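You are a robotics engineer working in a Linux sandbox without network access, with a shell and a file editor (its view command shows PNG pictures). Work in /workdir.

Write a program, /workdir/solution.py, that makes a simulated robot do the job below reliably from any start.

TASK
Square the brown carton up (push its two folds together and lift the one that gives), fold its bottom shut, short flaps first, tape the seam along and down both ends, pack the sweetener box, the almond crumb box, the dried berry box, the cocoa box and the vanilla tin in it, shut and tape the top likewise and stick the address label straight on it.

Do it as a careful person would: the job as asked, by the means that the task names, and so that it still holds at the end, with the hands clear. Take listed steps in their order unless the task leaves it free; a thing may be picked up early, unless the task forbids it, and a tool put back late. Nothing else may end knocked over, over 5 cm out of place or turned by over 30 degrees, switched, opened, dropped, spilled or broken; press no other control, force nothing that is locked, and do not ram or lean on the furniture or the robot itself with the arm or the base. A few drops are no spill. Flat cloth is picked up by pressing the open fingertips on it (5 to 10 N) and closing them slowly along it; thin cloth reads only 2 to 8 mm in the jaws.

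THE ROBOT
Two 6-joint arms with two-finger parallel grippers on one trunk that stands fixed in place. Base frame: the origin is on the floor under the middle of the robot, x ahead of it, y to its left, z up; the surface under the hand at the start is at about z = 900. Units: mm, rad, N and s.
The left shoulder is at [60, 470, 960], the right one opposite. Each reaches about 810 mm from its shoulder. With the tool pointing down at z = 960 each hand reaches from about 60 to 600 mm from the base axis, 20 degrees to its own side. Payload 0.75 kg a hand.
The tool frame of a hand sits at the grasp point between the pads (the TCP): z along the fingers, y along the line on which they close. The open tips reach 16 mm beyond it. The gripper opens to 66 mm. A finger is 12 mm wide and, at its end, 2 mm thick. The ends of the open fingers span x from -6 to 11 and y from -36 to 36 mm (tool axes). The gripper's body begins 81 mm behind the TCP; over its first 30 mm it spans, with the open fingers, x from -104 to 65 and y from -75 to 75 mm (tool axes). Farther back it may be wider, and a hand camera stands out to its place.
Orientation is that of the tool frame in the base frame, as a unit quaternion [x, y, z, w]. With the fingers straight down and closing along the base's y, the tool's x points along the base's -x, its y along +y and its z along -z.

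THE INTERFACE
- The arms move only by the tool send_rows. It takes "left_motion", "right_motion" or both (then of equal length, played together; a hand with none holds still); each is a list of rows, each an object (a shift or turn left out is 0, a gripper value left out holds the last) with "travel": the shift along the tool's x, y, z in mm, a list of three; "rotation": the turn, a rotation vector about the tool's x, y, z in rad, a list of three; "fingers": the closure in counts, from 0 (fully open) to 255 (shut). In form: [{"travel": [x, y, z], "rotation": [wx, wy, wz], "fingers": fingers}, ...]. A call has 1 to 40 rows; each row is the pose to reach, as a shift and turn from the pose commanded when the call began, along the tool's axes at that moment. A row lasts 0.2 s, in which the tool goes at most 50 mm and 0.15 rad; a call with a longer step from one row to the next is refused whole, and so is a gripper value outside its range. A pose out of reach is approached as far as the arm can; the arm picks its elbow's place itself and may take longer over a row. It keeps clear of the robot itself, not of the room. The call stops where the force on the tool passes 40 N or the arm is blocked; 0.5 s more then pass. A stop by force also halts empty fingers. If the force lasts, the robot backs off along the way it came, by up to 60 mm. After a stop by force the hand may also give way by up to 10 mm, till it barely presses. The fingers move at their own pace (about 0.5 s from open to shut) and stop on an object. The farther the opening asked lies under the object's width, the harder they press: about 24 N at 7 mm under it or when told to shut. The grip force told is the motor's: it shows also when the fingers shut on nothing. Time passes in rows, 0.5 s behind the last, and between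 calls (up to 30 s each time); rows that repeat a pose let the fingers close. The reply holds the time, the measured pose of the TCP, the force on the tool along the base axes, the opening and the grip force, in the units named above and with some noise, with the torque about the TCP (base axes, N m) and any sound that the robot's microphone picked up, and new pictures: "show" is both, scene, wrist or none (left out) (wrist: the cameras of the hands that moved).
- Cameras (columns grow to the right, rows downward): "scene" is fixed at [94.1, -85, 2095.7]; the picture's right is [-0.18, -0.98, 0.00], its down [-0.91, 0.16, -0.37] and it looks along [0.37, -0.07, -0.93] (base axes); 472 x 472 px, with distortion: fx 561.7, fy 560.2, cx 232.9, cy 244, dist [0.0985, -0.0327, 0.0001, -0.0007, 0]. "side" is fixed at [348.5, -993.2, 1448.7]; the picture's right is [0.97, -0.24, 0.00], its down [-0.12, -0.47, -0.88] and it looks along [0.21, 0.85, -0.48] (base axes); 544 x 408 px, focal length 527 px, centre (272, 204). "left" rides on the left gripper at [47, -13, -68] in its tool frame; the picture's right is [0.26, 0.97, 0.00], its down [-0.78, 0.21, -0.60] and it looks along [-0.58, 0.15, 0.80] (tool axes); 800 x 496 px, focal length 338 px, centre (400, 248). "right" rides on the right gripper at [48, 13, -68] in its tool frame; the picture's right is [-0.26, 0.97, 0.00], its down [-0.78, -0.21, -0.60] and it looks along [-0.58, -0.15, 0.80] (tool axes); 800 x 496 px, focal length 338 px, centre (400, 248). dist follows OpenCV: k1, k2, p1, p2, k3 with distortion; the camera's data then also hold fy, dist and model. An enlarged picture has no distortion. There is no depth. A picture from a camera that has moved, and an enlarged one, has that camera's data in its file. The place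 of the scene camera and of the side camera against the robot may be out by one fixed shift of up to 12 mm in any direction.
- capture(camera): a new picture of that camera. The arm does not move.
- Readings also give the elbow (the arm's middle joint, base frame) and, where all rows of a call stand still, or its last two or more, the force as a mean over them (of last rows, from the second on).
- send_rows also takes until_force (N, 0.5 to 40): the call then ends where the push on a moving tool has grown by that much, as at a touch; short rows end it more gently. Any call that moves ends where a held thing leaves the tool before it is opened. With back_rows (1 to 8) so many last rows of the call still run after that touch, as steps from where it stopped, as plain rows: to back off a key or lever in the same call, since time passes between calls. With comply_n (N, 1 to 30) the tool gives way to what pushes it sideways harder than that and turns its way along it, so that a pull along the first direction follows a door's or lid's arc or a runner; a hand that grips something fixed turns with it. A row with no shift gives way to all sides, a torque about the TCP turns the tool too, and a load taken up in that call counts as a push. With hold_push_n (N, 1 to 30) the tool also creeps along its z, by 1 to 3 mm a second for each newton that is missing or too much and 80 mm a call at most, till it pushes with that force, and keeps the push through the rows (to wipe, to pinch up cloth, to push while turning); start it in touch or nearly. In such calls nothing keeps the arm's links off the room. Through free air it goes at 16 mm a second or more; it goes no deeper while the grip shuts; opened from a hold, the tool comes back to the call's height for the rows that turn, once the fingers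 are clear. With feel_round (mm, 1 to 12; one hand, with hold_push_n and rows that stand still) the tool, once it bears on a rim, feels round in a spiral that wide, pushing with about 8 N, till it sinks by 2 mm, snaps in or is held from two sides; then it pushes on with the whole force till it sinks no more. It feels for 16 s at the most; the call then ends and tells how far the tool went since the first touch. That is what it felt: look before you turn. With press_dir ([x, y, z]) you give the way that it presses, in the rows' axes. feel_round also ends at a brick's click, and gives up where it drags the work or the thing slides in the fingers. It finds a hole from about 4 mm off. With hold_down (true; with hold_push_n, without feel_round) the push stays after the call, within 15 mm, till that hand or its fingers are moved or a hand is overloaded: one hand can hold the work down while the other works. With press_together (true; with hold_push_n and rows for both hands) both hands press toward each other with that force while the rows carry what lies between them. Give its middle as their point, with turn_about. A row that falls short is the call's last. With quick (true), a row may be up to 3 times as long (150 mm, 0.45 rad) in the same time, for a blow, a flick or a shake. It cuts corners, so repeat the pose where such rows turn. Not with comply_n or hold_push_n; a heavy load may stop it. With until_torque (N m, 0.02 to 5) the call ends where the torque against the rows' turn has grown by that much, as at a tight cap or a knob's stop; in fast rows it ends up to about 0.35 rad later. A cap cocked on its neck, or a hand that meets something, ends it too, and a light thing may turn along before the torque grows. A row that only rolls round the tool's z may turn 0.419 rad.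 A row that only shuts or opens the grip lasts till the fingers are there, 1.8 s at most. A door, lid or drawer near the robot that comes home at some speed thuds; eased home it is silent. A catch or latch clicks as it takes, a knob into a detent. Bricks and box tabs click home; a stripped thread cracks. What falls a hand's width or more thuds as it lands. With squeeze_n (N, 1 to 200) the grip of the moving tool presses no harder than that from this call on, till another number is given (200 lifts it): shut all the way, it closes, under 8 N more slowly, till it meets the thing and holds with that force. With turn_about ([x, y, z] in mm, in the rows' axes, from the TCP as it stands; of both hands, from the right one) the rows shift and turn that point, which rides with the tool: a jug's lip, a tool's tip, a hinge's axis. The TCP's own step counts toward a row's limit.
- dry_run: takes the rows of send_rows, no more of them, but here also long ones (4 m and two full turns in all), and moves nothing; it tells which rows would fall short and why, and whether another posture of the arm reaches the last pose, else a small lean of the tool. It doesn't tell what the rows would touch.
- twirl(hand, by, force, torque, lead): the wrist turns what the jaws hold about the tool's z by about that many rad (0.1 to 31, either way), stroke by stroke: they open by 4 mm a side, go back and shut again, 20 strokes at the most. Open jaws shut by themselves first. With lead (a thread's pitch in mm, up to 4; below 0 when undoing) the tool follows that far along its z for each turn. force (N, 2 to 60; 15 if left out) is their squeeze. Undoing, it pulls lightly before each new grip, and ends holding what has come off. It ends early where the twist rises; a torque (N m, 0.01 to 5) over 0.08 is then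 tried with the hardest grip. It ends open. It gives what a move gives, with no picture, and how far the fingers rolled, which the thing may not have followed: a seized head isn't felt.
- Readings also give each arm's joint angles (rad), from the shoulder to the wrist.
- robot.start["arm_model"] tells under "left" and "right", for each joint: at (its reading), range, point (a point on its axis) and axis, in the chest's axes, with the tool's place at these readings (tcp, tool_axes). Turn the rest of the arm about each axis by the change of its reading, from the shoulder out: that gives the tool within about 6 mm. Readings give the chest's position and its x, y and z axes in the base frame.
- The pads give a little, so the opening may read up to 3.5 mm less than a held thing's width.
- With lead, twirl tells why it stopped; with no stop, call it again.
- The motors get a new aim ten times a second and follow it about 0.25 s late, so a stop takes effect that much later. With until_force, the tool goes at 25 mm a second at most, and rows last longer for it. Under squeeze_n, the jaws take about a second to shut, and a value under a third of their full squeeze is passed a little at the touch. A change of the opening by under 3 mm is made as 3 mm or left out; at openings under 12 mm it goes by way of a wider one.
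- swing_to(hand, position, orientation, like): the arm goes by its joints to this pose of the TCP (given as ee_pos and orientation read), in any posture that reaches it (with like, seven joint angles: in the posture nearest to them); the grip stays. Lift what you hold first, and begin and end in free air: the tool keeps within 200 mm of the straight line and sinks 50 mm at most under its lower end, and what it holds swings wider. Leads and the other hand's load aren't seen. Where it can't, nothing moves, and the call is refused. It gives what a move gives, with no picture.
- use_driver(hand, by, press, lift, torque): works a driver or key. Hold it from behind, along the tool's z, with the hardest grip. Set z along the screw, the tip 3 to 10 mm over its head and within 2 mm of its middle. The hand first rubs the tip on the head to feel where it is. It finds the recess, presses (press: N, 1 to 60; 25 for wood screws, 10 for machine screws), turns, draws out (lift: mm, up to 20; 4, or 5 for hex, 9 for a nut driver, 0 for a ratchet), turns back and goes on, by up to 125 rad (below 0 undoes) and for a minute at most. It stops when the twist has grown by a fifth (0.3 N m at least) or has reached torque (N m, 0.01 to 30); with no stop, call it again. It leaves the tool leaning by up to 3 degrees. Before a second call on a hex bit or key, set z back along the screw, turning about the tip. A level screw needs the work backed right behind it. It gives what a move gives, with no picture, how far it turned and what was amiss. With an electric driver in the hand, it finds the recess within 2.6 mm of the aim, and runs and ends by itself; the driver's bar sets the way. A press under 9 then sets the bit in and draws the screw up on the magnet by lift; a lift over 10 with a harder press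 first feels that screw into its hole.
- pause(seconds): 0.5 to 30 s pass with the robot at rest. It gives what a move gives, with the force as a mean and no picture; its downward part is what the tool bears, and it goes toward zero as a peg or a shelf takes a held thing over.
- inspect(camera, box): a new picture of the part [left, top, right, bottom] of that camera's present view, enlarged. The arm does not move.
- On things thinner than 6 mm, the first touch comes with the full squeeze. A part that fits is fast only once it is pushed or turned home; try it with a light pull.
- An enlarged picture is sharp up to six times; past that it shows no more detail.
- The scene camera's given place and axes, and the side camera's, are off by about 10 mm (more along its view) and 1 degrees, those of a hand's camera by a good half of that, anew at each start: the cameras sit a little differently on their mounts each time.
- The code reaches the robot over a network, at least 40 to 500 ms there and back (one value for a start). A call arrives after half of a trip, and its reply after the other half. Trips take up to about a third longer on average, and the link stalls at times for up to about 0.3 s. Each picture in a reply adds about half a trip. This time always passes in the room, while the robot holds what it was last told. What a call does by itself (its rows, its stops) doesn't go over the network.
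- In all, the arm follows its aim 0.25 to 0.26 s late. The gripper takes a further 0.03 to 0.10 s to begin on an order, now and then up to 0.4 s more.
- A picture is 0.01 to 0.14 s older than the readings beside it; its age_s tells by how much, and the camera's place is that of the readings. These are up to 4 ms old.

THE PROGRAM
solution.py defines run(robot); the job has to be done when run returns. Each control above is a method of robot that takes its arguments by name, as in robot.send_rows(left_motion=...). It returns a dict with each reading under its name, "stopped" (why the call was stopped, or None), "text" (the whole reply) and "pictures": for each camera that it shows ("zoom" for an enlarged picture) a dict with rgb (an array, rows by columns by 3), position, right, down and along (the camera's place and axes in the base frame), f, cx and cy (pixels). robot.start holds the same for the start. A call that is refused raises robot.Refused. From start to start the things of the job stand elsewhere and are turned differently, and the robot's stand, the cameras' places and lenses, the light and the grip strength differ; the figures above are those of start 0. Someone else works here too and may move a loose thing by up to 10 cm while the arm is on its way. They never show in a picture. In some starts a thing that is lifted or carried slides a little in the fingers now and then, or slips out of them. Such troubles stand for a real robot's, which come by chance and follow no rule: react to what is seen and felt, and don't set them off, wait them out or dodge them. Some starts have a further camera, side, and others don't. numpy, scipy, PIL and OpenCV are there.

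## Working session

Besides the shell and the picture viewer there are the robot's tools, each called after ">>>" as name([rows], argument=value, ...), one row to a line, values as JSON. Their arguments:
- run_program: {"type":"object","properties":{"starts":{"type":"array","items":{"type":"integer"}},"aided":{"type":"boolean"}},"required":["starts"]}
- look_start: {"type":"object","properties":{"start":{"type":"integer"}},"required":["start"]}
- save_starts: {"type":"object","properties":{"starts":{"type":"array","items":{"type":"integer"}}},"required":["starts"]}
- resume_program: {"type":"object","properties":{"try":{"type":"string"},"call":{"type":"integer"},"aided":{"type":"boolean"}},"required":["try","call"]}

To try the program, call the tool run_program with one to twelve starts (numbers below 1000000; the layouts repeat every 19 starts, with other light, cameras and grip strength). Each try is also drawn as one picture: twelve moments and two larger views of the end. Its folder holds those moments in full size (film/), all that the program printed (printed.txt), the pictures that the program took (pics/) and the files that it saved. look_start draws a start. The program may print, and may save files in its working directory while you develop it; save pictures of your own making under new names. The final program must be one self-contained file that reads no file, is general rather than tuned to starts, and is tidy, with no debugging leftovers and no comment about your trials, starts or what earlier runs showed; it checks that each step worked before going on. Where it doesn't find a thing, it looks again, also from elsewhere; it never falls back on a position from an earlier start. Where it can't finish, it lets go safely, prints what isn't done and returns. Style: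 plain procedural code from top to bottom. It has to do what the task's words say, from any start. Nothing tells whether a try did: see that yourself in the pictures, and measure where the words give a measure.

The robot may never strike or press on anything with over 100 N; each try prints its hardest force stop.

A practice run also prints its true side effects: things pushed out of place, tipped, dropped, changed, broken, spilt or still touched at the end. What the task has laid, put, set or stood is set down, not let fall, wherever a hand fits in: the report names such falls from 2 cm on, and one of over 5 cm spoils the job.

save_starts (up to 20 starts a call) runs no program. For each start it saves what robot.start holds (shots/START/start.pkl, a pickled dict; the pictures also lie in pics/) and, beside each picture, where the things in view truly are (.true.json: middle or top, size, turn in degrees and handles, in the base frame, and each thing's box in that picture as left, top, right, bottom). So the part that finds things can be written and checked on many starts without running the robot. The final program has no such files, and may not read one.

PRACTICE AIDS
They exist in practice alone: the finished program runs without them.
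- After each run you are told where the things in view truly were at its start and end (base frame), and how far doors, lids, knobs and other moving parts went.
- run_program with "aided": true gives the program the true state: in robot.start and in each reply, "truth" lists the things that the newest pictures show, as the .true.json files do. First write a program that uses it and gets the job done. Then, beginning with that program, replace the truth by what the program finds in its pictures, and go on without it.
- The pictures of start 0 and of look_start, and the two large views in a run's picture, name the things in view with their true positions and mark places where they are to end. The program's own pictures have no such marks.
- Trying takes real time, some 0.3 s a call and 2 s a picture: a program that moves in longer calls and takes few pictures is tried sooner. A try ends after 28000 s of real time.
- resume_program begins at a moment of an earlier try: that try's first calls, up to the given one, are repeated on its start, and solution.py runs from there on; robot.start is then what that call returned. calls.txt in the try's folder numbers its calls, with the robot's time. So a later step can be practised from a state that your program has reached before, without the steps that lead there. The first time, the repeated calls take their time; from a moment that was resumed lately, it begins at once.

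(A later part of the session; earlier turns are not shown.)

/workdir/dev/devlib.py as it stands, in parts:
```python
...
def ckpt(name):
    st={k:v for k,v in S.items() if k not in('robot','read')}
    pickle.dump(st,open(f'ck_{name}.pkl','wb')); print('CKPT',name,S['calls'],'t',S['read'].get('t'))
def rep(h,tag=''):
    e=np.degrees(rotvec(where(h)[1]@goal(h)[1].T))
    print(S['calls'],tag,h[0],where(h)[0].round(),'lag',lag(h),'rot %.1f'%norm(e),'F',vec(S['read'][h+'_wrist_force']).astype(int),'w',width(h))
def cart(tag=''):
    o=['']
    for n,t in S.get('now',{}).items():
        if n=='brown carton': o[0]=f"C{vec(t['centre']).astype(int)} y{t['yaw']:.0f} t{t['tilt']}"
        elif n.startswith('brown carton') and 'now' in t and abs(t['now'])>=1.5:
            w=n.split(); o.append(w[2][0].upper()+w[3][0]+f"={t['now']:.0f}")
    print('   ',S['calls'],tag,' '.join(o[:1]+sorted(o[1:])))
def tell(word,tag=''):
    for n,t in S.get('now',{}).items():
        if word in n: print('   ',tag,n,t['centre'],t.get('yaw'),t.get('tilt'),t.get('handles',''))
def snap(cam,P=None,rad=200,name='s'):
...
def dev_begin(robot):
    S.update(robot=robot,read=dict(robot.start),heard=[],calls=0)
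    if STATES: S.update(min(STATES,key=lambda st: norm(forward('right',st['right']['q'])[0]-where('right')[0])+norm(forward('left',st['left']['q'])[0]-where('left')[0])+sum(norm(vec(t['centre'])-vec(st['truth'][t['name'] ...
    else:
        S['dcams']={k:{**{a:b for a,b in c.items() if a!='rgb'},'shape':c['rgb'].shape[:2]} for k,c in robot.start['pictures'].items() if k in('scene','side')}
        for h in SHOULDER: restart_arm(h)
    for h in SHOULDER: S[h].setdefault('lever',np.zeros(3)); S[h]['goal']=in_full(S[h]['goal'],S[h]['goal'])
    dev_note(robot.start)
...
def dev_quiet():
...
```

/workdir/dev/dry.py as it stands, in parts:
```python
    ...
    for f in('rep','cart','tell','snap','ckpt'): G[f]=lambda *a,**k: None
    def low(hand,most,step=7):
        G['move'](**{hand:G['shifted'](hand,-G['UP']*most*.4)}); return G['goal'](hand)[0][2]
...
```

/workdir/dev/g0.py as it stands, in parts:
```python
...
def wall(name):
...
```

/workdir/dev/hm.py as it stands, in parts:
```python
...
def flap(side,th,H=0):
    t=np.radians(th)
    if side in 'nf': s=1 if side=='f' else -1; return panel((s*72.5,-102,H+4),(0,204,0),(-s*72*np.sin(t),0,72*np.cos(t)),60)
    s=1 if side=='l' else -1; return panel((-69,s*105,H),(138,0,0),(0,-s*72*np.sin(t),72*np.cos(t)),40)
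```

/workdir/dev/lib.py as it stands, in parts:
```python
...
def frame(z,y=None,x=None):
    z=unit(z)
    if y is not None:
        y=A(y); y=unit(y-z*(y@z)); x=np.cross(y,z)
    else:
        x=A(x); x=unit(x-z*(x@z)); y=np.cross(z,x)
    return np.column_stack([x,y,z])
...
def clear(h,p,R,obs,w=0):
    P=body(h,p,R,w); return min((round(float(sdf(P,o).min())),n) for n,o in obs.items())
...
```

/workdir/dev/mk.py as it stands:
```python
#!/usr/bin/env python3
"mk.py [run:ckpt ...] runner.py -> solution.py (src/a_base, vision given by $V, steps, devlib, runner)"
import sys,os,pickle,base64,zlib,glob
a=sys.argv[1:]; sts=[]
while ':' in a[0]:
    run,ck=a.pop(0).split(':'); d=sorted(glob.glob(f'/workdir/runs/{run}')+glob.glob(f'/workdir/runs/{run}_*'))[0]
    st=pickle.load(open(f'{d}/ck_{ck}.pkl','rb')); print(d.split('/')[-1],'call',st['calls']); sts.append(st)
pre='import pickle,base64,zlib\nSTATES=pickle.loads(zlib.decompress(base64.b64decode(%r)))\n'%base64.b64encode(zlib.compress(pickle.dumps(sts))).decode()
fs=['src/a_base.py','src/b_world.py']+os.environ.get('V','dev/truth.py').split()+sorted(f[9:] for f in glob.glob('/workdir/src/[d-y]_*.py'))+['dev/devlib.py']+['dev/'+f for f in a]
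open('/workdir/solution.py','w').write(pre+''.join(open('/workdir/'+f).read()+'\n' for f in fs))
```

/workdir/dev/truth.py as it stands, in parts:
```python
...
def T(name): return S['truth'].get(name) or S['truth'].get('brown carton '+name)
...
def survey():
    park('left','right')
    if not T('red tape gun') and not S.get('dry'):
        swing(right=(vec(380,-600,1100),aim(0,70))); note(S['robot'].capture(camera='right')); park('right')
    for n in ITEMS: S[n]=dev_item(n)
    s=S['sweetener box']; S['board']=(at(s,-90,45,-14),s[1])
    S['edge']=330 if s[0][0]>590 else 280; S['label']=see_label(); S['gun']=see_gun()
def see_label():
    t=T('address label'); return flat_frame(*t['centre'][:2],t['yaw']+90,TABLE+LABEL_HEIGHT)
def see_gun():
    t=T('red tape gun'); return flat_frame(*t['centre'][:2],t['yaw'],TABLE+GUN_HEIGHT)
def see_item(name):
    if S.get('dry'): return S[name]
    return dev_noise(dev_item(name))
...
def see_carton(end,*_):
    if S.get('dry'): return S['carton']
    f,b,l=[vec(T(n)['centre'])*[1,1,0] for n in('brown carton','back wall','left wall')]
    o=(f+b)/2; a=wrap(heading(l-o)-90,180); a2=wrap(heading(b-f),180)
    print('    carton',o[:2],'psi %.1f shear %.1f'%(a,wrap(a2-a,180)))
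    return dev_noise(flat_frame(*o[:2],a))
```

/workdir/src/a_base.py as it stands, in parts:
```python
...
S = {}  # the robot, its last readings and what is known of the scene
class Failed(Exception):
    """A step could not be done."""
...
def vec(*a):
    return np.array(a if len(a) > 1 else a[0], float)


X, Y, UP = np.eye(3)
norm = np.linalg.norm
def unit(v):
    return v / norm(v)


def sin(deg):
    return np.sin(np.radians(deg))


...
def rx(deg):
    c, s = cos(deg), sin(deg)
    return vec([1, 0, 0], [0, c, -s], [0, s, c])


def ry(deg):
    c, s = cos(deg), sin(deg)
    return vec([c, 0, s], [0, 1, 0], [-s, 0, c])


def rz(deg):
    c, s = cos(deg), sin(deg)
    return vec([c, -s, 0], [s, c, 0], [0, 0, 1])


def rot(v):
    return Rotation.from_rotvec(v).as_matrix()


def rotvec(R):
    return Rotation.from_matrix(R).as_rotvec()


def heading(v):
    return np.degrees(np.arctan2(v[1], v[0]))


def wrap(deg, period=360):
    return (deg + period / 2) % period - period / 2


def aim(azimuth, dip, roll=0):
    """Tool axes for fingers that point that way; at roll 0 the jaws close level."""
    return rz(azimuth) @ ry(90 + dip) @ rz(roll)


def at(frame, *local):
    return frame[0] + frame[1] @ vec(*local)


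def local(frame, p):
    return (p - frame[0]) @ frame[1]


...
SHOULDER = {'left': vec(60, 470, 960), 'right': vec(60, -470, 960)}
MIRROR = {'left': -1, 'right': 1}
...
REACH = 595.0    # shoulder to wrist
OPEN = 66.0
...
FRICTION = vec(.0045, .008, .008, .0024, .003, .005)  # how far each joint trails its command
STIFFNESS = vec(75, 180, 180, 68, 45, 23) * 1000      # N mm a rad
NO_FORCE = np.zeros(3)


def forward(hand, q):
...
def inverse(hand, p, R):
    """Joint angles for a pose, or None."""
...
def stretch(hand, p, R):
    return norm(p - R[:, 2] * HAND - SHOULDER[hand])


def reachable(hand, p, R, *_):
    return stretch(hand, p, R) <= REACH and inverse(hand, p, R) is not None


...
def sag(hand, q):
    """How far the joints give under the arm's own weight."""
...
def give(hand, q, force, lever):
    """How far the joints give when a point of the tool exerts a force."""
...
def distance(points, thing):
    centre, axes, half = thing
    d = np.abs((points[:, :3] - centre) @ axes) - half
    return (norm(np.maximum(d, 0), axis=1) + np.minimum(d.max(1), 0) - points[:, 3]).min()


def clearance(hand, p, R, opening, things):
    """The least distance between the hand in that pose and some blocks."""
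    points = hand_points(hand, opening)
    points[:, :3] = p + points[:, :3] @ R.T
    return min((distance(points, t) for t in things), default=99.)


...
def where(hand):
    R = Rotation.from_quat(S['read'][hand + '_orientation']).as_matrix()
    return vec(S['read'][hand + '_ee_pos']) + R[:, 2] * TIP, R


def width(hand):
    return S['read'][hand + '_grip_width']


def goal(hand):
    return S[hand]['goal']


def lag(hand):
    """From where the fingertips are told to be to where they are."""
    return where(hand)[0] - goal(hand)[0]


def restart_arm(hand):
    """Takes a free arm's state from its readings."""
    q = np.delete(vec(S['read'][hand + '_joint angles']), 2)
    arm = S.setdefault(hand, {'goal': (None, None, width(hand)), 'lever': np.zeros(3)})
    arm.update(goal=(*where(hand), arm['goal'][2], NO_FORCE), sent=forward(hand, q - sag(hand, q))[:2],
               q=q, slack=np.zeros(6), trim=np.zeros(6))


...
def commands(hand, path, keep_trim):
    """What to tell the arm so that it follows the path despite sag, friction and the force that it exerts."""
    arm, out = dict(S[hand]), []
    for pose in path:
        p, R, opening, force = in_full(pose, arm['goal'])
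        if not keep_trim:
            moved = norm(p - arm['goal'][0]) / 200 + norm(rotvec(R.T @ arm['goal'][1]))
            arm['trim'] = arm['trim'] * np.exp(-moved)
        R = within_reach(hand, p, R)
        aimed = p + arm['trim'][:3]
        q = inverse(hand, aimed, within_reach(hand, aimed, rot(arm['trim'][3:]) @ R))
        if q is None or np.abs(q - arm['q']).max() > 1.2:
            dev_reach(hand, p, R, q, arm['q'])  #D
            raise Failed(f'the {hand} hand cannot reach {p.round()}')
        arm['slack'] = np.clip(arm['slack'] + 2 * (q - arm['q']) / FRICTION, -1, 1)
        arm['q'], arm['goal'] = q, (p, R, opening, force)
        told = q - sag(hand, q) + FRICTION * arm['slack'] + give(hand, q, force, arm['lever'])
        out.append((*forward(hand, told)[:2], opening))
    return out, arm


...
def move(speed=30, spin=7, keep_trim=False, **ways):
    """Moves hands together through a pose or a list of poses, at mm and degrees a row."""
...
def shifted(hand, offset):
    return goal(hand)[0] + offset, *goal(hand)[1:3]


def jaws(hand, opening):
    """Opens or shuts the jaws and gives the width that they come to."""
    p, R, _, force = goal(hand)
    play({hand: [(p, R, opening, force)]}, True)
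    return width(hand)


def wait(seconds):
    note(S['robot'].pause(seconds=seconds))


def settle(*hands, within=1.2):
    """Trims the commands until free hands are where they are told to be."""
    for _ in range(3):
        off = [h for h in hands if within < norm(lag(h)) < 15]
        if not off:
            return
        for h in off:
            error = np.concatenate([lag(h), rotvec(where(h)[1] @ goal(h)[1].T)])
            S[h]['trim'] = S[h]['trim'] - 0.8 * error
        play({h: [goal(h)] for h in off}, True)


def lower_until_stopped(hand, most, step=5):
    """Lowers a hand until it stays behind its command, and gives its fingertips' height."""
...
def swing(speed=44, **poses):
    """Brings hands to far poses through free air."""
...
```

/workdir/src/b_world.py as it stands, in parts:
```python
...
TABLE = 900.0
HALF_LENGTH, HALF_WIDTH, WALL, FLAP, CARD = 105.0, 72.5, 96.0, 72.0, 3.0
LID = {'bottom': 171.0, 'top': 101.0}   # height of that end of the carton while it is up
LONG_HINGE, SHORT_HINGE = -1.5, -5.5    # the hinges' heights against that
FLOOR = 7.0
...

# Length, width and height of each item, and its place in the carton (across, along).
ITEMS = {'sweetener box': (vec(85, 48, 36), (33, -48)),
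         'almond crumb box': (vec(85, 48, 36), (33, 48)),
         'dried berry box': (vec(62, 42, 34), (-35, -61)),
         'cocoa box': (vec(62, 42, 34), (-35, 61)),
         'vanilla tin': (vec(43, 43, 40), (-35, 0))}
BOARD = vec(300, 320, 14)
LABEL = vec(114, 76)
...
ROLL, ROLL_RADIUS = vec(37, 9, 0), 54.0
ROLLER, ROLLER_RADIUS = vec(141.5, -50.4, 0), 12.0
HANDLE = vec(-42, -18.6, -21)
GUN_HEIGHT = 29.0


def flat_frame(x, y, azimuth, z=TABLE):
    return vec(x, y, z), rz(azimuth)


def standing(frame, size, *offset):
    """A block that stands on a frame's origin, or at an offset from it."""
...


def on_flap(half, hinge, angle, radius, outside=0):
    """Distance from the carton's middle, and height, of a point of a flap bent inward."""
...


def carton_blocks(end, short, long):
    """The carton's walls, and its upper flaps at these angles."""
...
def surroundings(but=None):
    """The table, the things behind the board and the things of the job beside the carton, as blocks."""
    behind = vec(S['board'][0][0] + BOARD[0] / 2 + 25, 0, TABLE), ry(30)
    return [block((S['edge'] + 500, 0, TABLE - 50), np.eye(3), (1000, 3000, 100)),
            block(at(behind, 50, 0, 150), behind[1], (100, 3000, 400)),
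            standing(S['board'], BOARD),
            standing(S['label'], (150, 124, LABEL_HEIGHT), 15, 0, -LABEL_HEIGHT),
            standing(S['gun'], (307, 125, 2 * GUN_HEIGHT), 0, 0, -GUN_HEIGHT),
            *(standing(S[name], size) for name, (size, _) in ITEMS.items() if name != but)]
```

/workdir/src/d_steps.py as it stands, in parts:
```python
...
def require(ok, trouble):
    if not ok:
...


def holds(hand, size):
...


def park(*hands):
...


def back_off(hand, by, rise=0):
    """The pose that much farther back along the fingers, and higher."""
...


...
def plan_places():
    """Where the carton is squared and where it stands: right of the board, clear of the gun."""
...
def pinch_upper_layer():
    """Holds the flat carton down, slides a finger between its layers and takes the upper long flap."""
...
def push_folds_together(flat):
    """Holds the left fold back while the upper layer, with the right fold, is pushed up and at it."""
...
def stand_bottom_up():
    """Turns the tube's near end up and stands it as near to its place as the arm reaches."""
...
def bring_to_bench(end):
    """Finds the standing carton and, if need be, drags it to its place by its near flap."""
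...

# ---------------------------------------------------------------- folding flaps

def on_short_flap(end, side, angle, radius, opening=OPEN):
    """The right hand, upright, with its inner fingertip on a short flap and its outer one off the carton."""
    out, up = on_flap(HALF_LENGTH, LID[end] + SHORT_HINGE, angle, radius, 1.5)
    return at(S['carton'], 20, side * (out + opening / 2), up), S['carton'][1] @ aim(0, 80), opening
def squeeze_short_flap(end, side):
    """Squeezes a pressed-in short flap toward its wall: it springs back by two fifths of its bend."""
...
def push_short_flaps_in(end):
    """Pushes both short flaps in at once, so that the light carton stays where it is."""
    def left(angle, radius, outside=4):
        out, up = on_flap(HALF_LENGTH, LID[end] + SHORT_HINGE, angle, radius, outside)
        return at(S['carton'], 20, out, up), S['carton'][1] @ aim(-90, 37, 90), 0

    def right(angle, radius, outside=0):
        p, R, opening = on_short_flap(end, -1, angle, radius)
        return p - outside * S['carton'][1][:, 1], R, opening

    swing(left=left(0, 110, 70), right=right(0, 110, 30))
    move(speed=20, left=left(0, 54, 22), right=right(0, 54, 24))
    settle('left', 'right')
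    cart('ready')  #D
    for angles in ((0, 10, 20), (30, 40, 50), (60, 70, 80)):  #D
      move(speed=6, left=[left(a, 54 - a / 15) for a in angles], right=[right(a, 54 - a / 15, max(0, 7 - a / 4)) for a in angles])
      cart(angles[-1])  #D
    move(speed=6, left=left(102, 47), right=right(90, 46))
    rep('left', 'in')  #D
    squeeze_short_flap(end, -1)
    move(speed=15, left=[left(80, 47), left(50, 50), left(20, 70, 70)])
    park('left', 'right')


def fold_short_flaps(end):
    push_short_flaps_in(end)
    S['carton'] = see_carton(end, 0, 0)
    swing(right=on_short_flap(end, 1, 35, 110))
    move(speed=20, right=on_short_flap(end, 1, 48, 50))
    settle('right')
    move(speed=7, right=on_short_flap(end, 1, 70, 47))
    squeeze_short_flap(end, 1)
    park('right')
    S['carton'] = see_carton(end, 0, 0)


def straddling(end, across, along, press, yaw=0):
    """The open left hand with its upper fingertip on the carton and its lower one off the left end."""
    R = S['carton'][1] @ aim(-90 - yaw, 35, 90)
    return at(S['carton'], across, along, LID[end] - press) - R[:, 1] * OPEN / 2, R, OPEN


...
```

```bash
cd /workdir; python3 - <<'E'
s=open('src/a_base.py').read()
s=s.replace("""    arm = S.setdefault(hand, {'goal': (None, None, width(hand)), 'lever': np.zeros(3)})
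""","""    arm = S.setdefault(hand, {'goal': (None, None, width(hand)), **EMPTY})
""")
s=s.replace("""NO_FORCE = np.zeros(3)
""","""NO_FORCE = np.zeros(3)
EMPTY = {'lever': np.zeros(3), 'weight': 0, 'centre': np.zeros(3)}  # where a hand presses, and its load
""")
s=s.replace("""        told = q - sag(hand, q) + FRICTION * arm['slack'] + give(hand, q, force, arm['lever'])
""","""        told = (q - sag(hand, q) + FRICTION * arm['slack'] + give(hand, q, force, arm['lever'])
                + give(hand, q, arm['weight'] * UP, arm['centre']))
""")
s=s.replace('''    """From where the fingertips are told to be to where they are."""
    return where(hand)[0] - goal(hand)[0]
''','''    """From where the fingertips, or the point of the tool that they hold, are told to be to where they are."""
    return where(hand)[0] - goal(hand)[0] + (where(hand)[1] - goal(hand)[1]) @ S[hand]['lever']
''')
s=s.replace("""            error = np.concatenate([lag(h), rotvec(where(h)[1] @ goal(h)[1].T)])""","""            error = np.concatenate([where(h)[0] - goal(h)[0], rotvec(where(h)[1] @ goal(h)[1].T)])""")
s=s.replace("within < norm(lag(h)) < 15]","within < norm(lag(h)) < 25]")
open('src/a_base.py','w').write(s)

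s=open('src/b_world.py').read()
s=s.replace("""# Length, width and height of each item, and its place in the carton (across, along).
ITEMS = {'sweetener box': (vec(85, 48, 36), (33, -48)),
         'almond crumb box': (vec(85, 48, 36), (33, 48)),
         'dried berry box': (vec(62, 42, 34), (-35, -61)),
         'cocoa box': (vec(62, 42, 34), (-35, 61)),
         'vanilla tin': (vec(43, 43, 40), (-35, 0))}
""","""# Length, width and height of each item, and its place in the carton (across, along).
ITEMS = {'sweetener box': (vec(85, 48, 36), (31, -50)),
         'almond crumb box': (vec(85, 48, 36), (31, 50)),
         'dried berry box': (vec(62, 42, 34), (-36, -63)),
         'cocoa box': (vec(62, 42, 34), (-36, 63)),
         'vanilla tin': (vec(43, 43, 40), (-36, 0))}
""")
s=s.replace("""            *(standing(S[name], size) for name, (size, _) in ITEMS.items() if name != but)]""","""            *(standing(S[name], size) for name, (size, _) in ITEMS.items() if name != but and name in S)]""")
s=s.replace("GUN_HEIGHT = 29.0\n","GUN_HEIGHT, GUN_WEIGHT = 29.0, 3.5\n")
open('src/b_world.py','w').write(s)

s=open('src/d_steps.py').read()
i=s.index("def straddling(")
s=s[:i]+'''def on_long_flap(end, hand, angle, outside, along=66):
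    """A shut hand with its fingertips on its long flap: the left on the far one, the right on the near one."""
    out, up = on_flap(HALF_WIDTH, LID[end] + LONG_HINGE, angle, 56, outside)
    R = aim(-102, 36) if hand == 'left' else aim(30, 45)
    return at(S['carton'], -MIRROR[hand] * out, along, up), S['carton'][1] @ R, 0


def pushing_long_flap(end, hand, start, stop, along=66):
    return [on_long_flap(end, hand, a, 7 - max(a, 0) / 12, along) for a in np.linspace(start, stop, 10)]


def beside_long_flap(end, hand, angle, along=66):
    p, R, _ = on_long_flap(end, hand, angle, 40, along)
    return p - 50 * R[:, 2] + 45 * UP, R, 0


def crease_long_flaps(end, along=66):
    """Holds the shut long flaps down for a while and lets them spring back."""
    move(keep_trim=True, **{h: (*on_long_flap(end, h, 90, 0, along), -5 * UP) for h in SHOULDER})
    wait(6)
    rep('left', 'held'); rep('right'); cart()  #D
    move(speed=14, **{h: [on_long_flap(end, h, *a, along) for a in ((88, 3), (70, 8), (50, 14), (40, 45))]
                      for h in SHOULDER})
    cart('gable')  #D
    move(**{h: back_off(h, 40, 40) for h in SHOULDER})
    park('left', 'right')


def fold_bottom():
    """Folds the short flaps, then both long ones at once, so that the light carton stays where it is."""
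    push_short_flaps_in('bottom')
    S['carton'] = see_carton('bottom', 80, 0)
    swing(right=on_short_flap('bottom', 1, 35, 110))
    move(speed=20, right=on_short_flap('bottom', 1, 48, 50))
    settle('right')
    move(speed=7, right=on_short_flap('bottom', 1, 70, 47))
    squeeze_short_flap('bottom', 1)
    park('right')
    ckpt('short')  #D
    S['carton'] = see_carton('bottom', 90, 0)
    swing(**{h: beside_long_flap('bottom', h, 0) for h in SHOULDER})
    move(speed=20, **{h: on_long_flap('bottom', h, 0, 28) for h in SHOULDER})
    settle('left', 'right')
    move(speed=7, **{h: pushing_long_flap('bottom', h, 0, 90) for h in SHOULDER})
    rep('left', 'shut'); rep('right'); cart()  #D
    crease_long_flaps('bottom')


def fold_top():
    """Presses the short flaps down to the items, and holds them down till a long flap lies over them."""
    for side in (-1, 1):
        S['carton'] = see_carton('top', 0, -SPLAY)
        p, R, _ = on_short_flap('top', side, 0, 54)
        outside = side * 22 * S['carton'][1][:, 1]
        swing(right=(p + outside + 60 * UP, R, OPEN))
        move(speed=20, right=(p + outside, R))
        settle('right')
        move(speed=7, right=[on_short_flap('top', side, a, 54 - a / 11) for a in (0, 20, 40, 60, 80, 100, 120, 142)])
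        wait(8)
        rep('right', 'pressed'); cart()  #D
        move(speed=15, right=[on_short_flap('top', side, *a) for a in ((105, 42), (80, 42), (35, 100), (20, 118))])
        cart('free')  #D
        park('right')
    ckpt('topshort')  #D
    S['carton'] = carton = see_carton('top', 81, -SPLAY)
    between_flaps, R, along = at(carton, -12, 0, LID['top'] + SHORT_HINGE), carton[1] @ aim(0, 77), 50
    swing(right=(between_flaps + 100 * UP, R, OPEN), left=beside_long_flap('top', 'left', -SPLAY, along))
    move(speed=20, right=(between_flaps + 30 * UP, R), left=on_long_flap('top', 'left', -SPLAY, 35, along))
    settle('left', 'right')
    move(speed=6, right=(between_flaps - 14 * UP, R))
    rep('right', 'wedge'); cart()  #D
    move(speed=7, left=pushing_long_flap('top', 'left', -SPLAY, 58, along))
    rep('left', 'far'); cart()  #D
    move(speed=15, right=back_off('right', 110))
    cart('alone')  #D
    move(right=[beside_long_flap('top', 'right', -SPLAY, along), on_long_flap('top', 'right', -SPLAY, 35, along)])
    settle('right')
    move(speed=7, right=pushing_long_flap('top', 'right', -SPLAY, 58, along))
    cart('near')  #D
    move(speed=7, **{h: pushing_long_flap('top', h, 58, 90, along)[3::3] for h in SHOULDER})
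    crease_long_flaps('top', along)

'''
i=s.index("def fold_short_flaps("); j=s.index("def on_long_flap(")
s=s[:i]+s[j:]
s=s.replace("""    for angles in ((0, 10, 20), (30, 40, 50), (60, 70, 80)):  #D
      move(speed=6, left=[left(a, 54 - a / 15) for a in angles], right=[right(a, 54 - a / 15, max(0, 7 - a / 4)) for a in angles])
      cart(angles[-1])  #D
""","""    angles = range(0, 81, 10)
    move(speed=6, left=[left(a, 54 - a / 15) for a in angles],
         right=[right(a, 54 - a / 15, max(0, 7 - a / 4)) for a in angles])
    cart('80')  #D
""")
s=s.replace("# ---------------------------------------------------------------- folding flaps\n","""# ---------------------------------------------------------------- folding flaps

SPLAY = 35   # how far the top's long flaps rest outward while the carton is packed

""")
open('src/d_steps.py','w').write(s)
E
cat > src/e_tape.py <<'E'
# ---------------------------------------------------------------- taping

GRIP = aim(0, 45, 180)                             # the right hand's axes in the gun's frame
UPRIGHT = vec([0, 0, -1], [0, -1, 0], [-1, 0, 0])  # the upright gun's axes in the carton's frame
ROLLING_FORCE, HOLDING_FORCE = 6.5, 11.0


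def at_handle(gun, rise=0):
    return at(gun, *HANDLE) + rise * UP, gun[1] @ GRIP


def graspable(gun):
    """The gun's frame, turned about the handle as far as the wrist's range demands."""
    for turn in (0, -4, 4, -8, 8, -12, 12):
        turned = at(gun, *HANDLE) - gun[1] @ rz(turn) @ HANDLE, gun[1] @ rz(turn)
        if all(reachable('right', *at_handle(turned, rise)) for rise in (0, 150)):
            return turned
    raise Failed('the tape gun is out of reach')


def take_gun():
    for _ in range(3):
        S['gun'] = gun = graspable(see_gun())
        swing(right=(*at_handle(gun, 150), OPEN))
        move(right=at_handle(gun, 55))
        settle('right')
        move(speed=12, right=at_handle(gun))
        settle('right')
        jaws('right', 0)
        rep('right', 'gun'); tell('gun')  #D
        if holds('right', 22.5):
            S['right'].update(lever=GRIP.T @ (ROLLER - HANDLE), centre=GRIP.T @ (ROLL / 2 - HANDLE), weight=GUN_WEIGHT)
            move(speed=20, right=at_handle(gun, 150))
            rep('right', 'lifted'); tell('gun')  #D
            if holds('right', 22.5):
                return
        S['right'].update(EMPTY)
        move(right=[(*goal('right')[:2], OPEN), at_handle(gun, 150)])
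        park('right')
    raise Failed('the tape gun could not be taken')


def put_gun_back():
    swing(speed=35, right=at_handle(S['gun'], 210))
    move(right=at_handle(S['gun'], 40))
    move(speed=8, right=at_handle(S['gun'], 6))
    S['right'].update(EMPTY)
    move(speed=4, right=at_handle(S['gun'], 2))
    rep('right', 'gun down'); tell('gun')  #D
    jaws('right', OPEN)
    move(speed=20, right=at_handle(S['gun'], 150))
    tell('gun', 'left')  #D
    park('right')


def roller_at(roller, lean, press=(0, 0)):
    """The right hand with the gun's roller at a place in the carton's frame, pressing along and up."""
    R = S['carton'][1] @ rx(lean) @ UPRIGHT @ GRIP
    return at(S['carton'], *roller) - R @ S['right']['lever'], R, 0, S['carton'][1] @ vec(0, *press) * ROLLING_FORCE


def roller_lag():
    return lag('right') @ S['carton'][1]


def roll(roller, step, lean, press):
    """Rolls on by a step along and up, and gives the roller's place on the surface that it presses."""
    roller, normal = roller + vec(0, *step), vec(0, *press)
    move(speed=7, spin=3.5, keep_trim=True, right=roller_at(roller, lean, press))
    require(holds('right', 24), 'the tape gun slipped')
    print('   roll', roller, lean, 'lag', roller_lag(), 'w', width('right')); dev_roller(); cart()  #D
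    return roller + normal * (roller_lag() @ normal) * 0.8


def round_corner(roller, step, lean, press):
    """Rolls on until the roller goes over the carton's edge, and gives the place that it comes to."""
    normal = vec(0, *press)
    for _ in range(9):
        roller = roller + vec(0, *step)
        move(speed=4, keep_trim=True, right=roller_at(roller, lean, press))
        print('   corner', roller, 'lag', roller_lag()); dev_roller()  #D
        if roller_lag() @ normal > 8:
            return roller + roller_lag() * (0, 1, 1)
    raise Failed("the tape gun did not find the carton's edge")


def hold_seam(end):
    """Presses both long flaps shut near the left end, with a finger of the left hand on each."""
    point, R = at(S['carton'], 0, 68, LID[end]), S['carton'][1] @ aim(-90, 35)
    swing(left=(point + 100 * UP, R, 56))
    move(speed=15, left=(point + 58 * UP, R))
    settle('left')
    move(speed=7, left=[(point + 36 * UP, R), (point + 3 * UP, R, 56, -9 * UP), (point + 3 * UP, R, 32, -HOLDING_FORCE * UP)])
    rep('left', 'seam'); cart()  #D


def hold_far_flap(end):
    """Moves the left hand out of the gun's way, to press on the far flap."""
    point, R = at(S['carton'], 47, 55, LID[end] + 3), S['carton'][1] @ aim(-120, 35, 90)
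    move(speed=12, left=[(where('left')[0], *goal('left')[1:3]), (where('left')[0] + 25 * UP, goal('left')[1], 0)])
    move(speed=20, spin=8, left=[(at(S['carton'], 30, 95, LID[end] + 35), S['carton'][1] @ aim(-105, 35, 45)),
                                 (point + 20 * UP, R)])
    settle('left')
    move(speed=7, left=[(point, R), (point, R, 0, -HOLDING_FORCE * UP)])
    rep('left', 'far flap'); cart()  #D


def brace(newtons):
    """Has the left hand, as it holds the carton down, push along it too."""
    move(keep_trim=True, left=(*goal('left')[:3], S['carton'][1] @ vec(0, newtons, -HOLDING_FORCE)))


def lay_tape(end):
    """Rolls the tape up the right end, along the seam and down the left end, and cuts it there."""
    lid, beyond = LID[end], HALF_LENGTH + ROLLER_RADIUS
    roller = vec(0, -beyond - 25, lid - 48)
    swing(speed=35, right=roller_at(roller + (0, -40, 110), 30))
    move(speed=20, right=roller_at(roller, 30))
    rep('right', 'hover')  #D
    settle('right')
    roller[0] -= see_roller(roller)[0]
    hold_seam(end)
    ckpt('hover' + end)  #D
    move(speed=7, keep_trim=True, right=roller_at(roller + (0, 18, 0), 30))
    brace(-3)
    S['heard'].clear()
    roller = roll(roller, (25, 0), 30, (1, 0))
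    for rise, lean in ((0, 30), (14, 28), (14, 24), (10, 20)):
        roller = roll(roller, (0, rise), lean, (1, 0))
    roller = round_corner(roller, (0, 5), 20, (1, 0))
    snap('scene', at(S['carton'], 0, 0, lid), 220, end + '_a')  #D
    roller = roll(roller, (4, 0), 20, (0, -1))
    for lean in (12, 4, -4, -12, -20):
        roller = roll(roller, (21, 0), lean, (0, -1))
    require(S['heard'].count('rip') >= 3, 'the tape did not stick')
    hold_far_flap(end)
    for lean in (-28, -36, -44, -52):
        roller = roll(roller, ((HALF_LENGTH - 8 - roller[1]) * 8 / (lean + 60), 0), lean, (0, -1))
    ckpt('edge' + end)  #D
    roller = round_corner(roller, (5, 0), -52, (0, -1))
    roller = roll(roller, (0, -4), -52, (-1, 0))
    brace(3)
    for _ in range(3):
        roller = roll(roller, (0, -16), -52, (-1, 0))
    ckpt('cut' + end); snap('side', at(S['carton'], 0, 60, lid), 150, end + '_b')  #D
    for lean in (-44, -37, -30, -24, -18):
        roller = roll(roller, (0, 0), lean, (-1, 0))
        if 'snap' in S['heard']:
            break
    print('   heard', S['heard'])  #D
    move(speed=8, right=[roller_at(roller, lean), roller_at(roller + (0, 22, 0), lean)])
    move(speed=20, right=[roller_at(roller + (0, 25, 110), -30), roller_at((0, -60, lid + 80), 0)])
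    move(speed=15, left=[(where('left')[0] + up * UP, *goal('left')[1:3]) for up in (0, 60)])
    cart('taped')  #D
    park('left')
    require('snap' in S['heard'], 'the tape was not cut')


def tape(end):
    take_gun()
    S['carton'] = see_carton(end, 90, 53)
    lay_tape(end)
    put_gun_back()
    dev_show(end, 'taped')  #D

E
cat > src/f_pack.py <<'E'
# ---------------------------------------------------------------- turning the carton over

def turn_over():
    """Clamps the carton by its ends, lifts it and rolls it over between the left fingertips and the right one."""
    S['carton'] = carton = see_carton('bottom', 90, 90)

    def clamp(height, tilt, roll, gap=0, force=0):
        centre, axis = at(carton, 0, 0, height), carton[1] @ rx(tilt)[:, 1]
        return {'left': (centre + (HALF_LENGTH + gap) * axis, carton[1] @ aim(-90, 33 - tilt / 2, roll), 56, -force * axis),
                'right': (centre - (HALF_LENGTH + gap) * axis, carton[1] @ aim(72, 20 - tilt * .7), 0, force * axis)}

    def through(*poses):
        return {h: [pose[h] for pose in poses] for h in SHOULDER}

    first = next((roll for roll in (180, 176, 172, 168, -176, -172, -168)
                  if all(reachable('left', *clamp(*a, roll)['left']) for a in ((100, 0), (195, 22)))), 180)
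    last = first - 180 * np.sign(wrap(np.degrees(inverse('left', *clamp(100, 0, first)['left'][:2])[5]) * MIRROR['left']))
    print('   rolls', first, last)  #D
    swing(**clamp(210, 0, first, 45))
    move(speed=20, **clamp(100, 0, first, 20))
    settle('left', 'right')
    move(speed=5, **through(clamp(100, 0, first), clamp(100, 0, first, 0, 12)))
    rep('left', 'clamp'); rep('right'); cart()  #D
    move(speed=10, spin=3, **through(clamp(125, 0, first, 0, 12), clamp(195, 22, first, 0, 12)))
    rep('left', 'lifted'); rep('right'); cart()  #D
    move(spin=6, **through(*(clamp(195, 22, roll, 0, 12) for roll in np.linspace(first, last, 5))))
    rep('left', 'rolled'); rep('right'); cart()  #D
    move(speed=8, spin=3, **through(clamp(100, 0, last, 0, 12), clamp(64, 0, last, 0, 12)))
    rep('left', 'down'); rep('right'); cart()  #D
    move(speed=6, **through(clamp(68, 0, last), clamp(74, 0, last, 22)))
    cart('free')  #D
    move(**clamp(210, 0, last, 45))
    park('left', 'right')


def splay_long_flaps():
    """Bends the top's long flaps outward, both at once, to make room for the hand."""
    S['carton'] = carton = see_carton('top', 0, 0)

    def inside(angle, gap, rise=0):
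        out, up = on_flap(HALF_WIDTH, LID['top'] + LONG_HINGE, -angle, 56, -gap)
        return {'left': (at(carton, out, 35, up + rise), carton[1] @ aim(-90, 42), 0),
                'right': (at(carton, -out, 35, up + rise), carton[1] @ aim(90, 85), 0)}

    swing(**inside(0, 24, 70))
    move(speed=15, **inside(0, 24, 25))
    settle('left', 'right')
    way = [inside(0, 24)] + [inside(angle, 9) for angle in np.linspace(0, SPLAY / 0.6, 7)]
    move(speed=7, **{h: [pose[h] for pose in way] for h in SHOULDER})
    wait(6)
    rep('left', 'splay'); rep('right'); cart()  #D
    move(speed=12, **{h: [inside(*a)[h] for a in ((SPLAY, 14), (SPLAY - 10, 24, 70))] for h in SHOULDER})
    cart('splayed')  #D
    park('left', 'right')


# ---------------------------------------------------------------- packing

BITE, LEAN = 13, 13   # how far the fingertips reach under an item's top, and its lean as it goes in


def packing_grip(name):
    """Turn against the item, dip, and offset along the item."""
    return 0, 76 if name.endswith('tin') else 63, 0


def at_item(name, frame, grip, rise=0):
    turn, dip, offset = grip
    return at(frame, offset, 0, ITEMS[name][0][2] - BITE) + rise * UP, frame[1] @ aim(turn, dip)


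def ways_round(name, frame):
    """The frames in which an item looks the same."""
    turns = range(-60, 121, 15) if name.endswith('tin') else (0, 180)
    return [(frame[0], frame[1] @ rz(turn)) for turn in turns]


def room_for(hand, name, frame, grip, things):
    """The hand's clearance on its way down to an item; negative where it doesn't reach."""
    if not all(reachable(hand, *at_item(name, frame, grip, rise)) for rise in (0, 45)):
        return -99
    return min(clearance(hand, *at_item(name, frame, grip, rise), OPEN, things) for rise in (0, 30))


def direct_way(name, frame, things):
    """The item's frame in which the right hand can take it for packing, if there is one."""
    rooms = [(room_for('right', name, way, packing_grip(name), things), way) for way in ways_round(name, frame)]
    room, way = max(rooms, key=lambda r: min(r[0], 12) - abs(wrap(heading(r[1][1][:, 0]) - 45)) / 100)
    return way if room > 5 else None


def free_spots(name, things):
    """Places where an item can stand, wholly on the board or wholly off it."""
    for x, y, turn in itertools.product(np.arange(S['edge'] + 60, 600, 20), range(-460, 260, 20), range(-60, 91, 15)):
        inside = BOARD[:2] / 2 - np.abs(local(S['board'], vec(x, y, 0))[:2])
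        extent = np.abs(S['board'][1].T @ rz(turn))[:2, :2] @ ITEMS[name][0][:2] / 2
        if (inside > extent).all() or (inside < -extent - 15).any():
            yield flat_frame(x, y, turn, TABLE + BOARD[2] * (inside > 0).all())


def plan_relay(name, frame, things):
    """A hand, its grip and a spot, to bring an item to where the right hand can take it for packing."""
    size = ITEMS[name][0]
    grips = sorted(itertools.product((0, 8, -8, 15, -15, 20, -20), (63, 55, 48, 42, 36), (0, -15, -25)),
                   key=lambda g: abs(g[0]) - g[1] / 2 - g[2] / 4)
    spots = [spot for spot in sorted(free_spots(name, things), key=lambda spot: norm(spot[0] - frame[0]))
             if all(stretch('right', *at_item(name, spot, (turn, 63, 0))) < REACH - 15 for turn in (-15, 15))]
    tried = set()
    for grip, hand, way in itertools.product(grips, ('right', 'left'), ways_round(name, frame)):
        if -grip[2] > size[0] / 3 or (hand, grip[1]) in tried or room_for(hand, name, way, grip, things) < 6:
            continue
        tried.add((hand, grip[1]))
        for spot in spots:
            corners = vec([(*at(spot, x * size[0] / 2, y * size[1] / 2, 28), 0) for x in (-1, 0, 1) for y in (-1, 1)])
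            if (room_for(hand, name, spot, grip, things[1:]) > 12 and min(distance(corners, t) for t in things) > 13
                    and all(room_for('right', name, spot, (turn, 63, 0), things[1:]) > 12 for turn in (-12, 12))):
                return hand, way, grip, spot
    raise Failed(f'the {name} is out of reach')


def pick(hand, name, frame, grip):
    """Takes an item and lifts it; tells whether the hand holds it."""
    size = ITEMS[name][0]
    swing(**{hand: (*at_item(name, frame, grip, 150), OPEN)})
    move(**{hand: at_item(name, frame, grip, 40)})
    settle(hand)
    move(speed=10, **{hand: at_item(name, frame, grip)})
    settle(hand)
    jaws(hand, 0)
    rep(hand, 'pick ' + name); tell(name)  #D
    if holds(hand, size[1]):
        S[hand]['weight'] = size.prod() / 150000
        move(speed=18, **{hand: at_item(name, frame, grip, 150)})
        tell(name, 'lifted')  #D
        if holds(hand, size[1]):
            return True
    S[hand].update(EMPTY)
    jaws(hand, OPEN)
    move(**{hand: at_item(name, frame, grip, 150)})
    park(hand)
    return False


def relay(name, things):
    hand, way, grip, spot = plan_relay(name, S[name], things)
    print('   relay', name, hand, grip, spot[0], round(heading(spot[1][:, 0])))  #D
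    if not pick(hand, name, way, grip):
        return
    swing(speed=35, **{hand: at_item(name, spot, grip, 150)})
    move(**{hand: at_item(name, spot, grip, 14)})
    settle(hand)
    lower_until_stopped(hand, 35)
    S[hand].update(EMPTY)
    move(speed=5, **{hand: (where(hand)[0], goal(hand)[1])})
    jaws(hand, OPEN)
    S[name] = spot
    move(**{hand: at_item(name, spot, grip, 150)})
    tell(name, 'relayed')  #D
    park(hand)


def put_in(name):
    """Lowers the item in the right hand to its place in the carton, leaning so that the fingers clear the wall."""
    size, (across, along) = ITEMS[name]

    def pose(across, along_now, rise):
        axes = S['carton'][1] @ ry(-np.sign(across) * LEAN) @ rz(-90 if along < 0 else 90)
        return at_item(name, (at(S['carton'], across, along_now, FLOOR + size[1] / 2 * sin(LEAN)), axes),
                       packing_grip(name), rise)

    swing(speed=35, right=pose(across * .6, along * .6, 195))
    move(speed=18, right=[pose(across * .6, along * .6, 110), pose(across * .8, along * .8, 62), pose(across, along, 46)])
    settle('right')
    rep('right', 'over'); tell(name); cart()  #D
    move(speed=8, keep_trim=True, right=pose(across, along, 6))
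    height = lower_until_stopped('right', 30, 4) - pose(across, along, 0)[0][2]
    rep('right', 'in %.1f' % height); tell(name); cart()  #D
    held = holds('right', size[1])
    S['right'].update(EMPTY)
    move(speed=5, right=(where('right')[0] + UP, goal('right')[1]))
    jaws('right', size[1] + 8)
    move(speed=10, right=[pose(across, along, 25), pose(across * .8, along * .8, 62)])
    move(right=pose(across * .6, along * .6, 195))
    tell(name, 'packed'); cart()  #D
    park('right')
    return held


def pack(name):
    for _ in range(5):
        S['carton'] = see_carton('top', 0, -SPLAY)
        S[name] = see_item(name)
        things = surroundings(name) + carton_blocks('top', 0, -SPLAY)
        way = direct_way(name, S[name], things)
        if way is None:
            relay(name, things)
        elif pick('right', name, way, packing_grip(name)) and put_in(name):
            del S[name]
            return
    raise Failed(f'the {name} could not be packed')

E
cat > src/g_label.py <<'E'
# ---------------------------------------------------------------- the label

def peel_label():
    """Pinches the label's free end with the left hand and draws it off its feeder."""
    for _ in range(3):
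        S['label'] = label = see_label()
        point, R = at(label, 15 - LABEL[0] / 2, 0, 0), label[1] @ aim(0, 25, 90)
        back = -label[1][:, 0]
        swing(left=(point + 60 * back + 110 * UP, R, 30))
        move(speed=20, left=(point + 32 * back + 14 * UP, R))
        settle('left')
        move(speed=6, left=(point, R))
        settle('left')
        jaws('left', 0)
        move(speed=7, left=(point + 50 * back + 5 * UP, R))
        move(speed=12, left=(point + 100 * back + 65 * UP, R))
        rep('left', 'peeled'); tell('address')  #D
        if label_is_off():
            return
        jaws('left', 30)
        park('left')
    raise Failed('the label could not be peeled off')


def stick_label():
    """Lays the label along the lid, pins it with the right hand while the left lets go, and smooths it."""
    S['carton'] = carton = see_carton('top', 90, 90)
    peel_label()
    lid, held = LID['top'], 52

    def laying(along, height, dip, opening=0):
        return at(carton, 0, along, lid + height), carton[1] @ aim(-90, dip, 90), opening

    def on_label(across, along, height, force=0):
        return at(carton, across, along, lid + height), carton[1] @ aim(40, 62), 0, -force * UP

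    move(left=shifted('left', 60 * UP))
    swing(speed=30, left=laying(held + 20, 130, 15))
    move(speed=15, left=laying(held, 85, 15))
    settle('left')
    tell('address', 'over'); ckpt('label')  #D
    move(speed=7, left=[laying(held - 13, 50, 15), laying(held - 5, 25, 22), laying(held, 4, 24)])
    rep('left', 'laid'); tell('address')  #D
    swing(right=on_label(0, 0, 90))
    move(speed=15, right=on_label(0, 0, 14))
    move(speed=6, right=[on_label(0, 0, 2), on_label(0, 0, 2, 7)])
    move(left=laying(held, 9, 24, 11))
    move(speed=4, left=laying(held + 35, 9, 24, 11))
    tell('address', 'out')  #D
    move(speed=15, left=laying(held + 80, 70, 24, 11))
    park('left')
    for across, along in ((0, 52), (24, 52), (24, -36), (-24, -36), (-24, 52)):
        move(speed=14, right=[(where('right')[0] + 8 * UP, goal('right')[1]), on_label(across, along, 10)])
        move(speed=6, right=[on_label(across, along, 2), on_label(across, along, 2, 6)])
    move(speed=15, right=[(where('right')[0] + up * UP, goal('right')[1]) for up in (0, 90)])
    tell('address', 'stuck'); cart()  #D
    park('right')

E
cat >> dev/truth.py <<'E'
def dev_roller_true():
    t=T('red tape gun'); c,h=vec(t['centre']),vec(t['handles'][0])
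    G=where('right')[1]@GRIP.T; want=unit(c-h); have=unit(G@vec(94,17,0))
    G=rot(np.cross(have,want))@G
    return local(S['carton'],c+G@ROLLER)
def dev_roller():
    if not S.get('dry') and 'red tape gun' in S['now']:
        p,R=where('right'); print('       true roller',dev_roller_true(),'read',local(S['carton'],p+R@S['right']['lever']))
def see_roller(expected):
    if S.get('dry'): return expected
    dev_roller(); return dev_roller_true()
def label_is_off():
    return S.get('dry') or norm(vec(T('address label')['centre'])-S['label'][0])>30
def dev_show(end,tag):
    if S.get('dry'): return
    c=see_carton(end); snap('scene',at(c,0,0,LID[end]),170,end+'_'+tag+'_scene'); snap('side',at(c,0,0,LID[end]-30),150,end+'_'+tag+'_side')
    swing(left=(at(c,0,190,LID[end]+40),c[1]@aim(-90,30),OPEN)); snap('left',None,0,end+'_'+tag+'_left'); park('left')
E
cat > dev/r1.py <<'E'
def run(robot):
    dev_begin(robot); dev_quiet()
    steps=[('survey',lambda:(survey(),plan_places())),('pinch',lambda:S.update(flat=pinch_upper_layer())),('open',lambda:push_folds_together(S['flat'])),
      ('crease',crease_corners),('stand',lambda:(stand_bottom_up(),bring_to_bench('bottom'))),('long',fold_bottom),('taped',lambda:tape('bottom')),
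      ('flipped',turn_over),('splayed',lambda:(bring_to_bench('top'),splay_long_flaps()))]+[(n.split()[0],lambda n=n:pack(n)) for n in ITEMS]+[
      ('top',fold_top),('taped2',lambda:tape('top')),('labelled',stick_label)]
    try:
        for k,(name,f) in enumerate(steps):
            if k<S.get('step',0): continue
            f(); S['step']=k+1; ckpt(name)
            if name==globals().get('UNTIL'): return
        dev_show('top','end')
    except Failed as e:
        if S.get('dry'): raise
        print('FAILED',name,e)
E
sed -i "s/S\[h\].setdefault('lever',np.zeros(3));/S[h]={**EMPTY,**S[h]};/" dev/devlib.py
sed -i "s/    def low(hand,most,step=7):/    G['round_corner']=lambda r,st,le,pr: r+G['vec'](0,*st)*2+G['vec'](0,*st)\/5*12*(pr[0]>0)+G['vec'](0,*pr)*(22 if pr[0] else 13)+G['vec'](0,*st)\/5*10*(pr[0]==0)\n    G['require']=lambda *a: None\n    def low(hand,most,step=7):/" dev/dry.py
python3 dev/mk.py r1.py; time python3 dev/dry.py 0 1 6 10
```

```text
0 144 calls 451s FAIL Failed('the sweetener box is out of reach')
     relay: hand, way, grip, spot = plan_relay(name, S[name], things)
     plan_relay: raise Failed(f'the {name} is out of reach') pinch_upper_la/rtable=1 pinch_upper_la/ltable=-37 push_folds_tog/ltable=1 squeeze_short_/rlean=10 take_gun/rtable=4 take_gun/rgun=-28 lay_tape/rlean=13 roll/arms=5 put_gun_back/rgun=-29 splay_long_fla/llean=11
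1 252 calls 705s FAIL Failed('the right hand cannot reach [ 373. -239. 1133.]')
     swing: move(speed=speed, spin=8.2, **{h: joint_path(h, pose) for h, pose in poses.items()})
     joint_path: raise Failed(f'the {hand} hand cannot reach {p.round()}')
     REACH right [ 372.5 -239.2 1133.1] [-31.9   6.5 -94.5] 579 from [ 1.1  0.6  0.6 -0.3  1.7  1.2] to [ 0.5  0.4  0.8  0.3  2.2 -1.5] pinch_upper_la/arms=10 pinch_upper_la/ltable=-38 pinch_upper_la/lboard=-6 pinch_upper_la/rtable=1 push_folds_tog/llean=9 push_folds_tog/ltable=1 take_gun/rtable=4 take_gun/rgun=-28 roll/arms=5 lay_tape/llean=8 put_gun_back/rgun=-29 splay_long_fla/llean=16 pick/rlean=12 pick/rfeeder=9 pick/rsweet=-16 pick/rberry=7 relay/rsweet=-7 pick/lsweet=-16 relay/lsweet=-16
6 264 calls 722s FAIL Failed('the right hand cannot reach [ 363. -191. 1133.]')
     swing: move(speed=speed, spin=8.2, **{h: joint_path(h, pose) for h, pose in poses.items()})
     joint_path: raise Failed(f'the {hand} hand cannot reach {p.round()}')
     REACH right [ 362.6 -190.7 1133.1] [-32.4   3.  -94.5] 596 from [ 1.1  0.6  0.6 -0.1  1.5  0.3] to [ 0.6  0.5  0.6  0.3  2.3 -1.5] pinch_upper_la/rtable=1 pinch_upper_la/ltable=-37 push_folds_tog/ltable=2 take_gun/rtable=4 take_gun/rgun=-28 roll/arms=5 put_gun_back/rgun=-29 turn_over/rgun=-22 pick/lfeeder=9 pick/lsweet=-16 pick/rlean=12 pick/rsweet=-16
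10 134 calls 419s FAIL Failed('the sweetener box is out of reach')
     relay: hand, way, grip, spot = plan_relay(name, S[name], things)
     plan_relay: raise Failed(f'the {name} is out of reach') pinch_upper_la/ltable=-36 pinch_upper_la/rtable=1 push_folds_tog/ltable=2 take_gun/rtable=4 take_gun/rgun=-28 roll/arms=5 put_gun_back/rgun=-29
real	0m30.496s
user	0m28.130s
sys	0m0.601s
```

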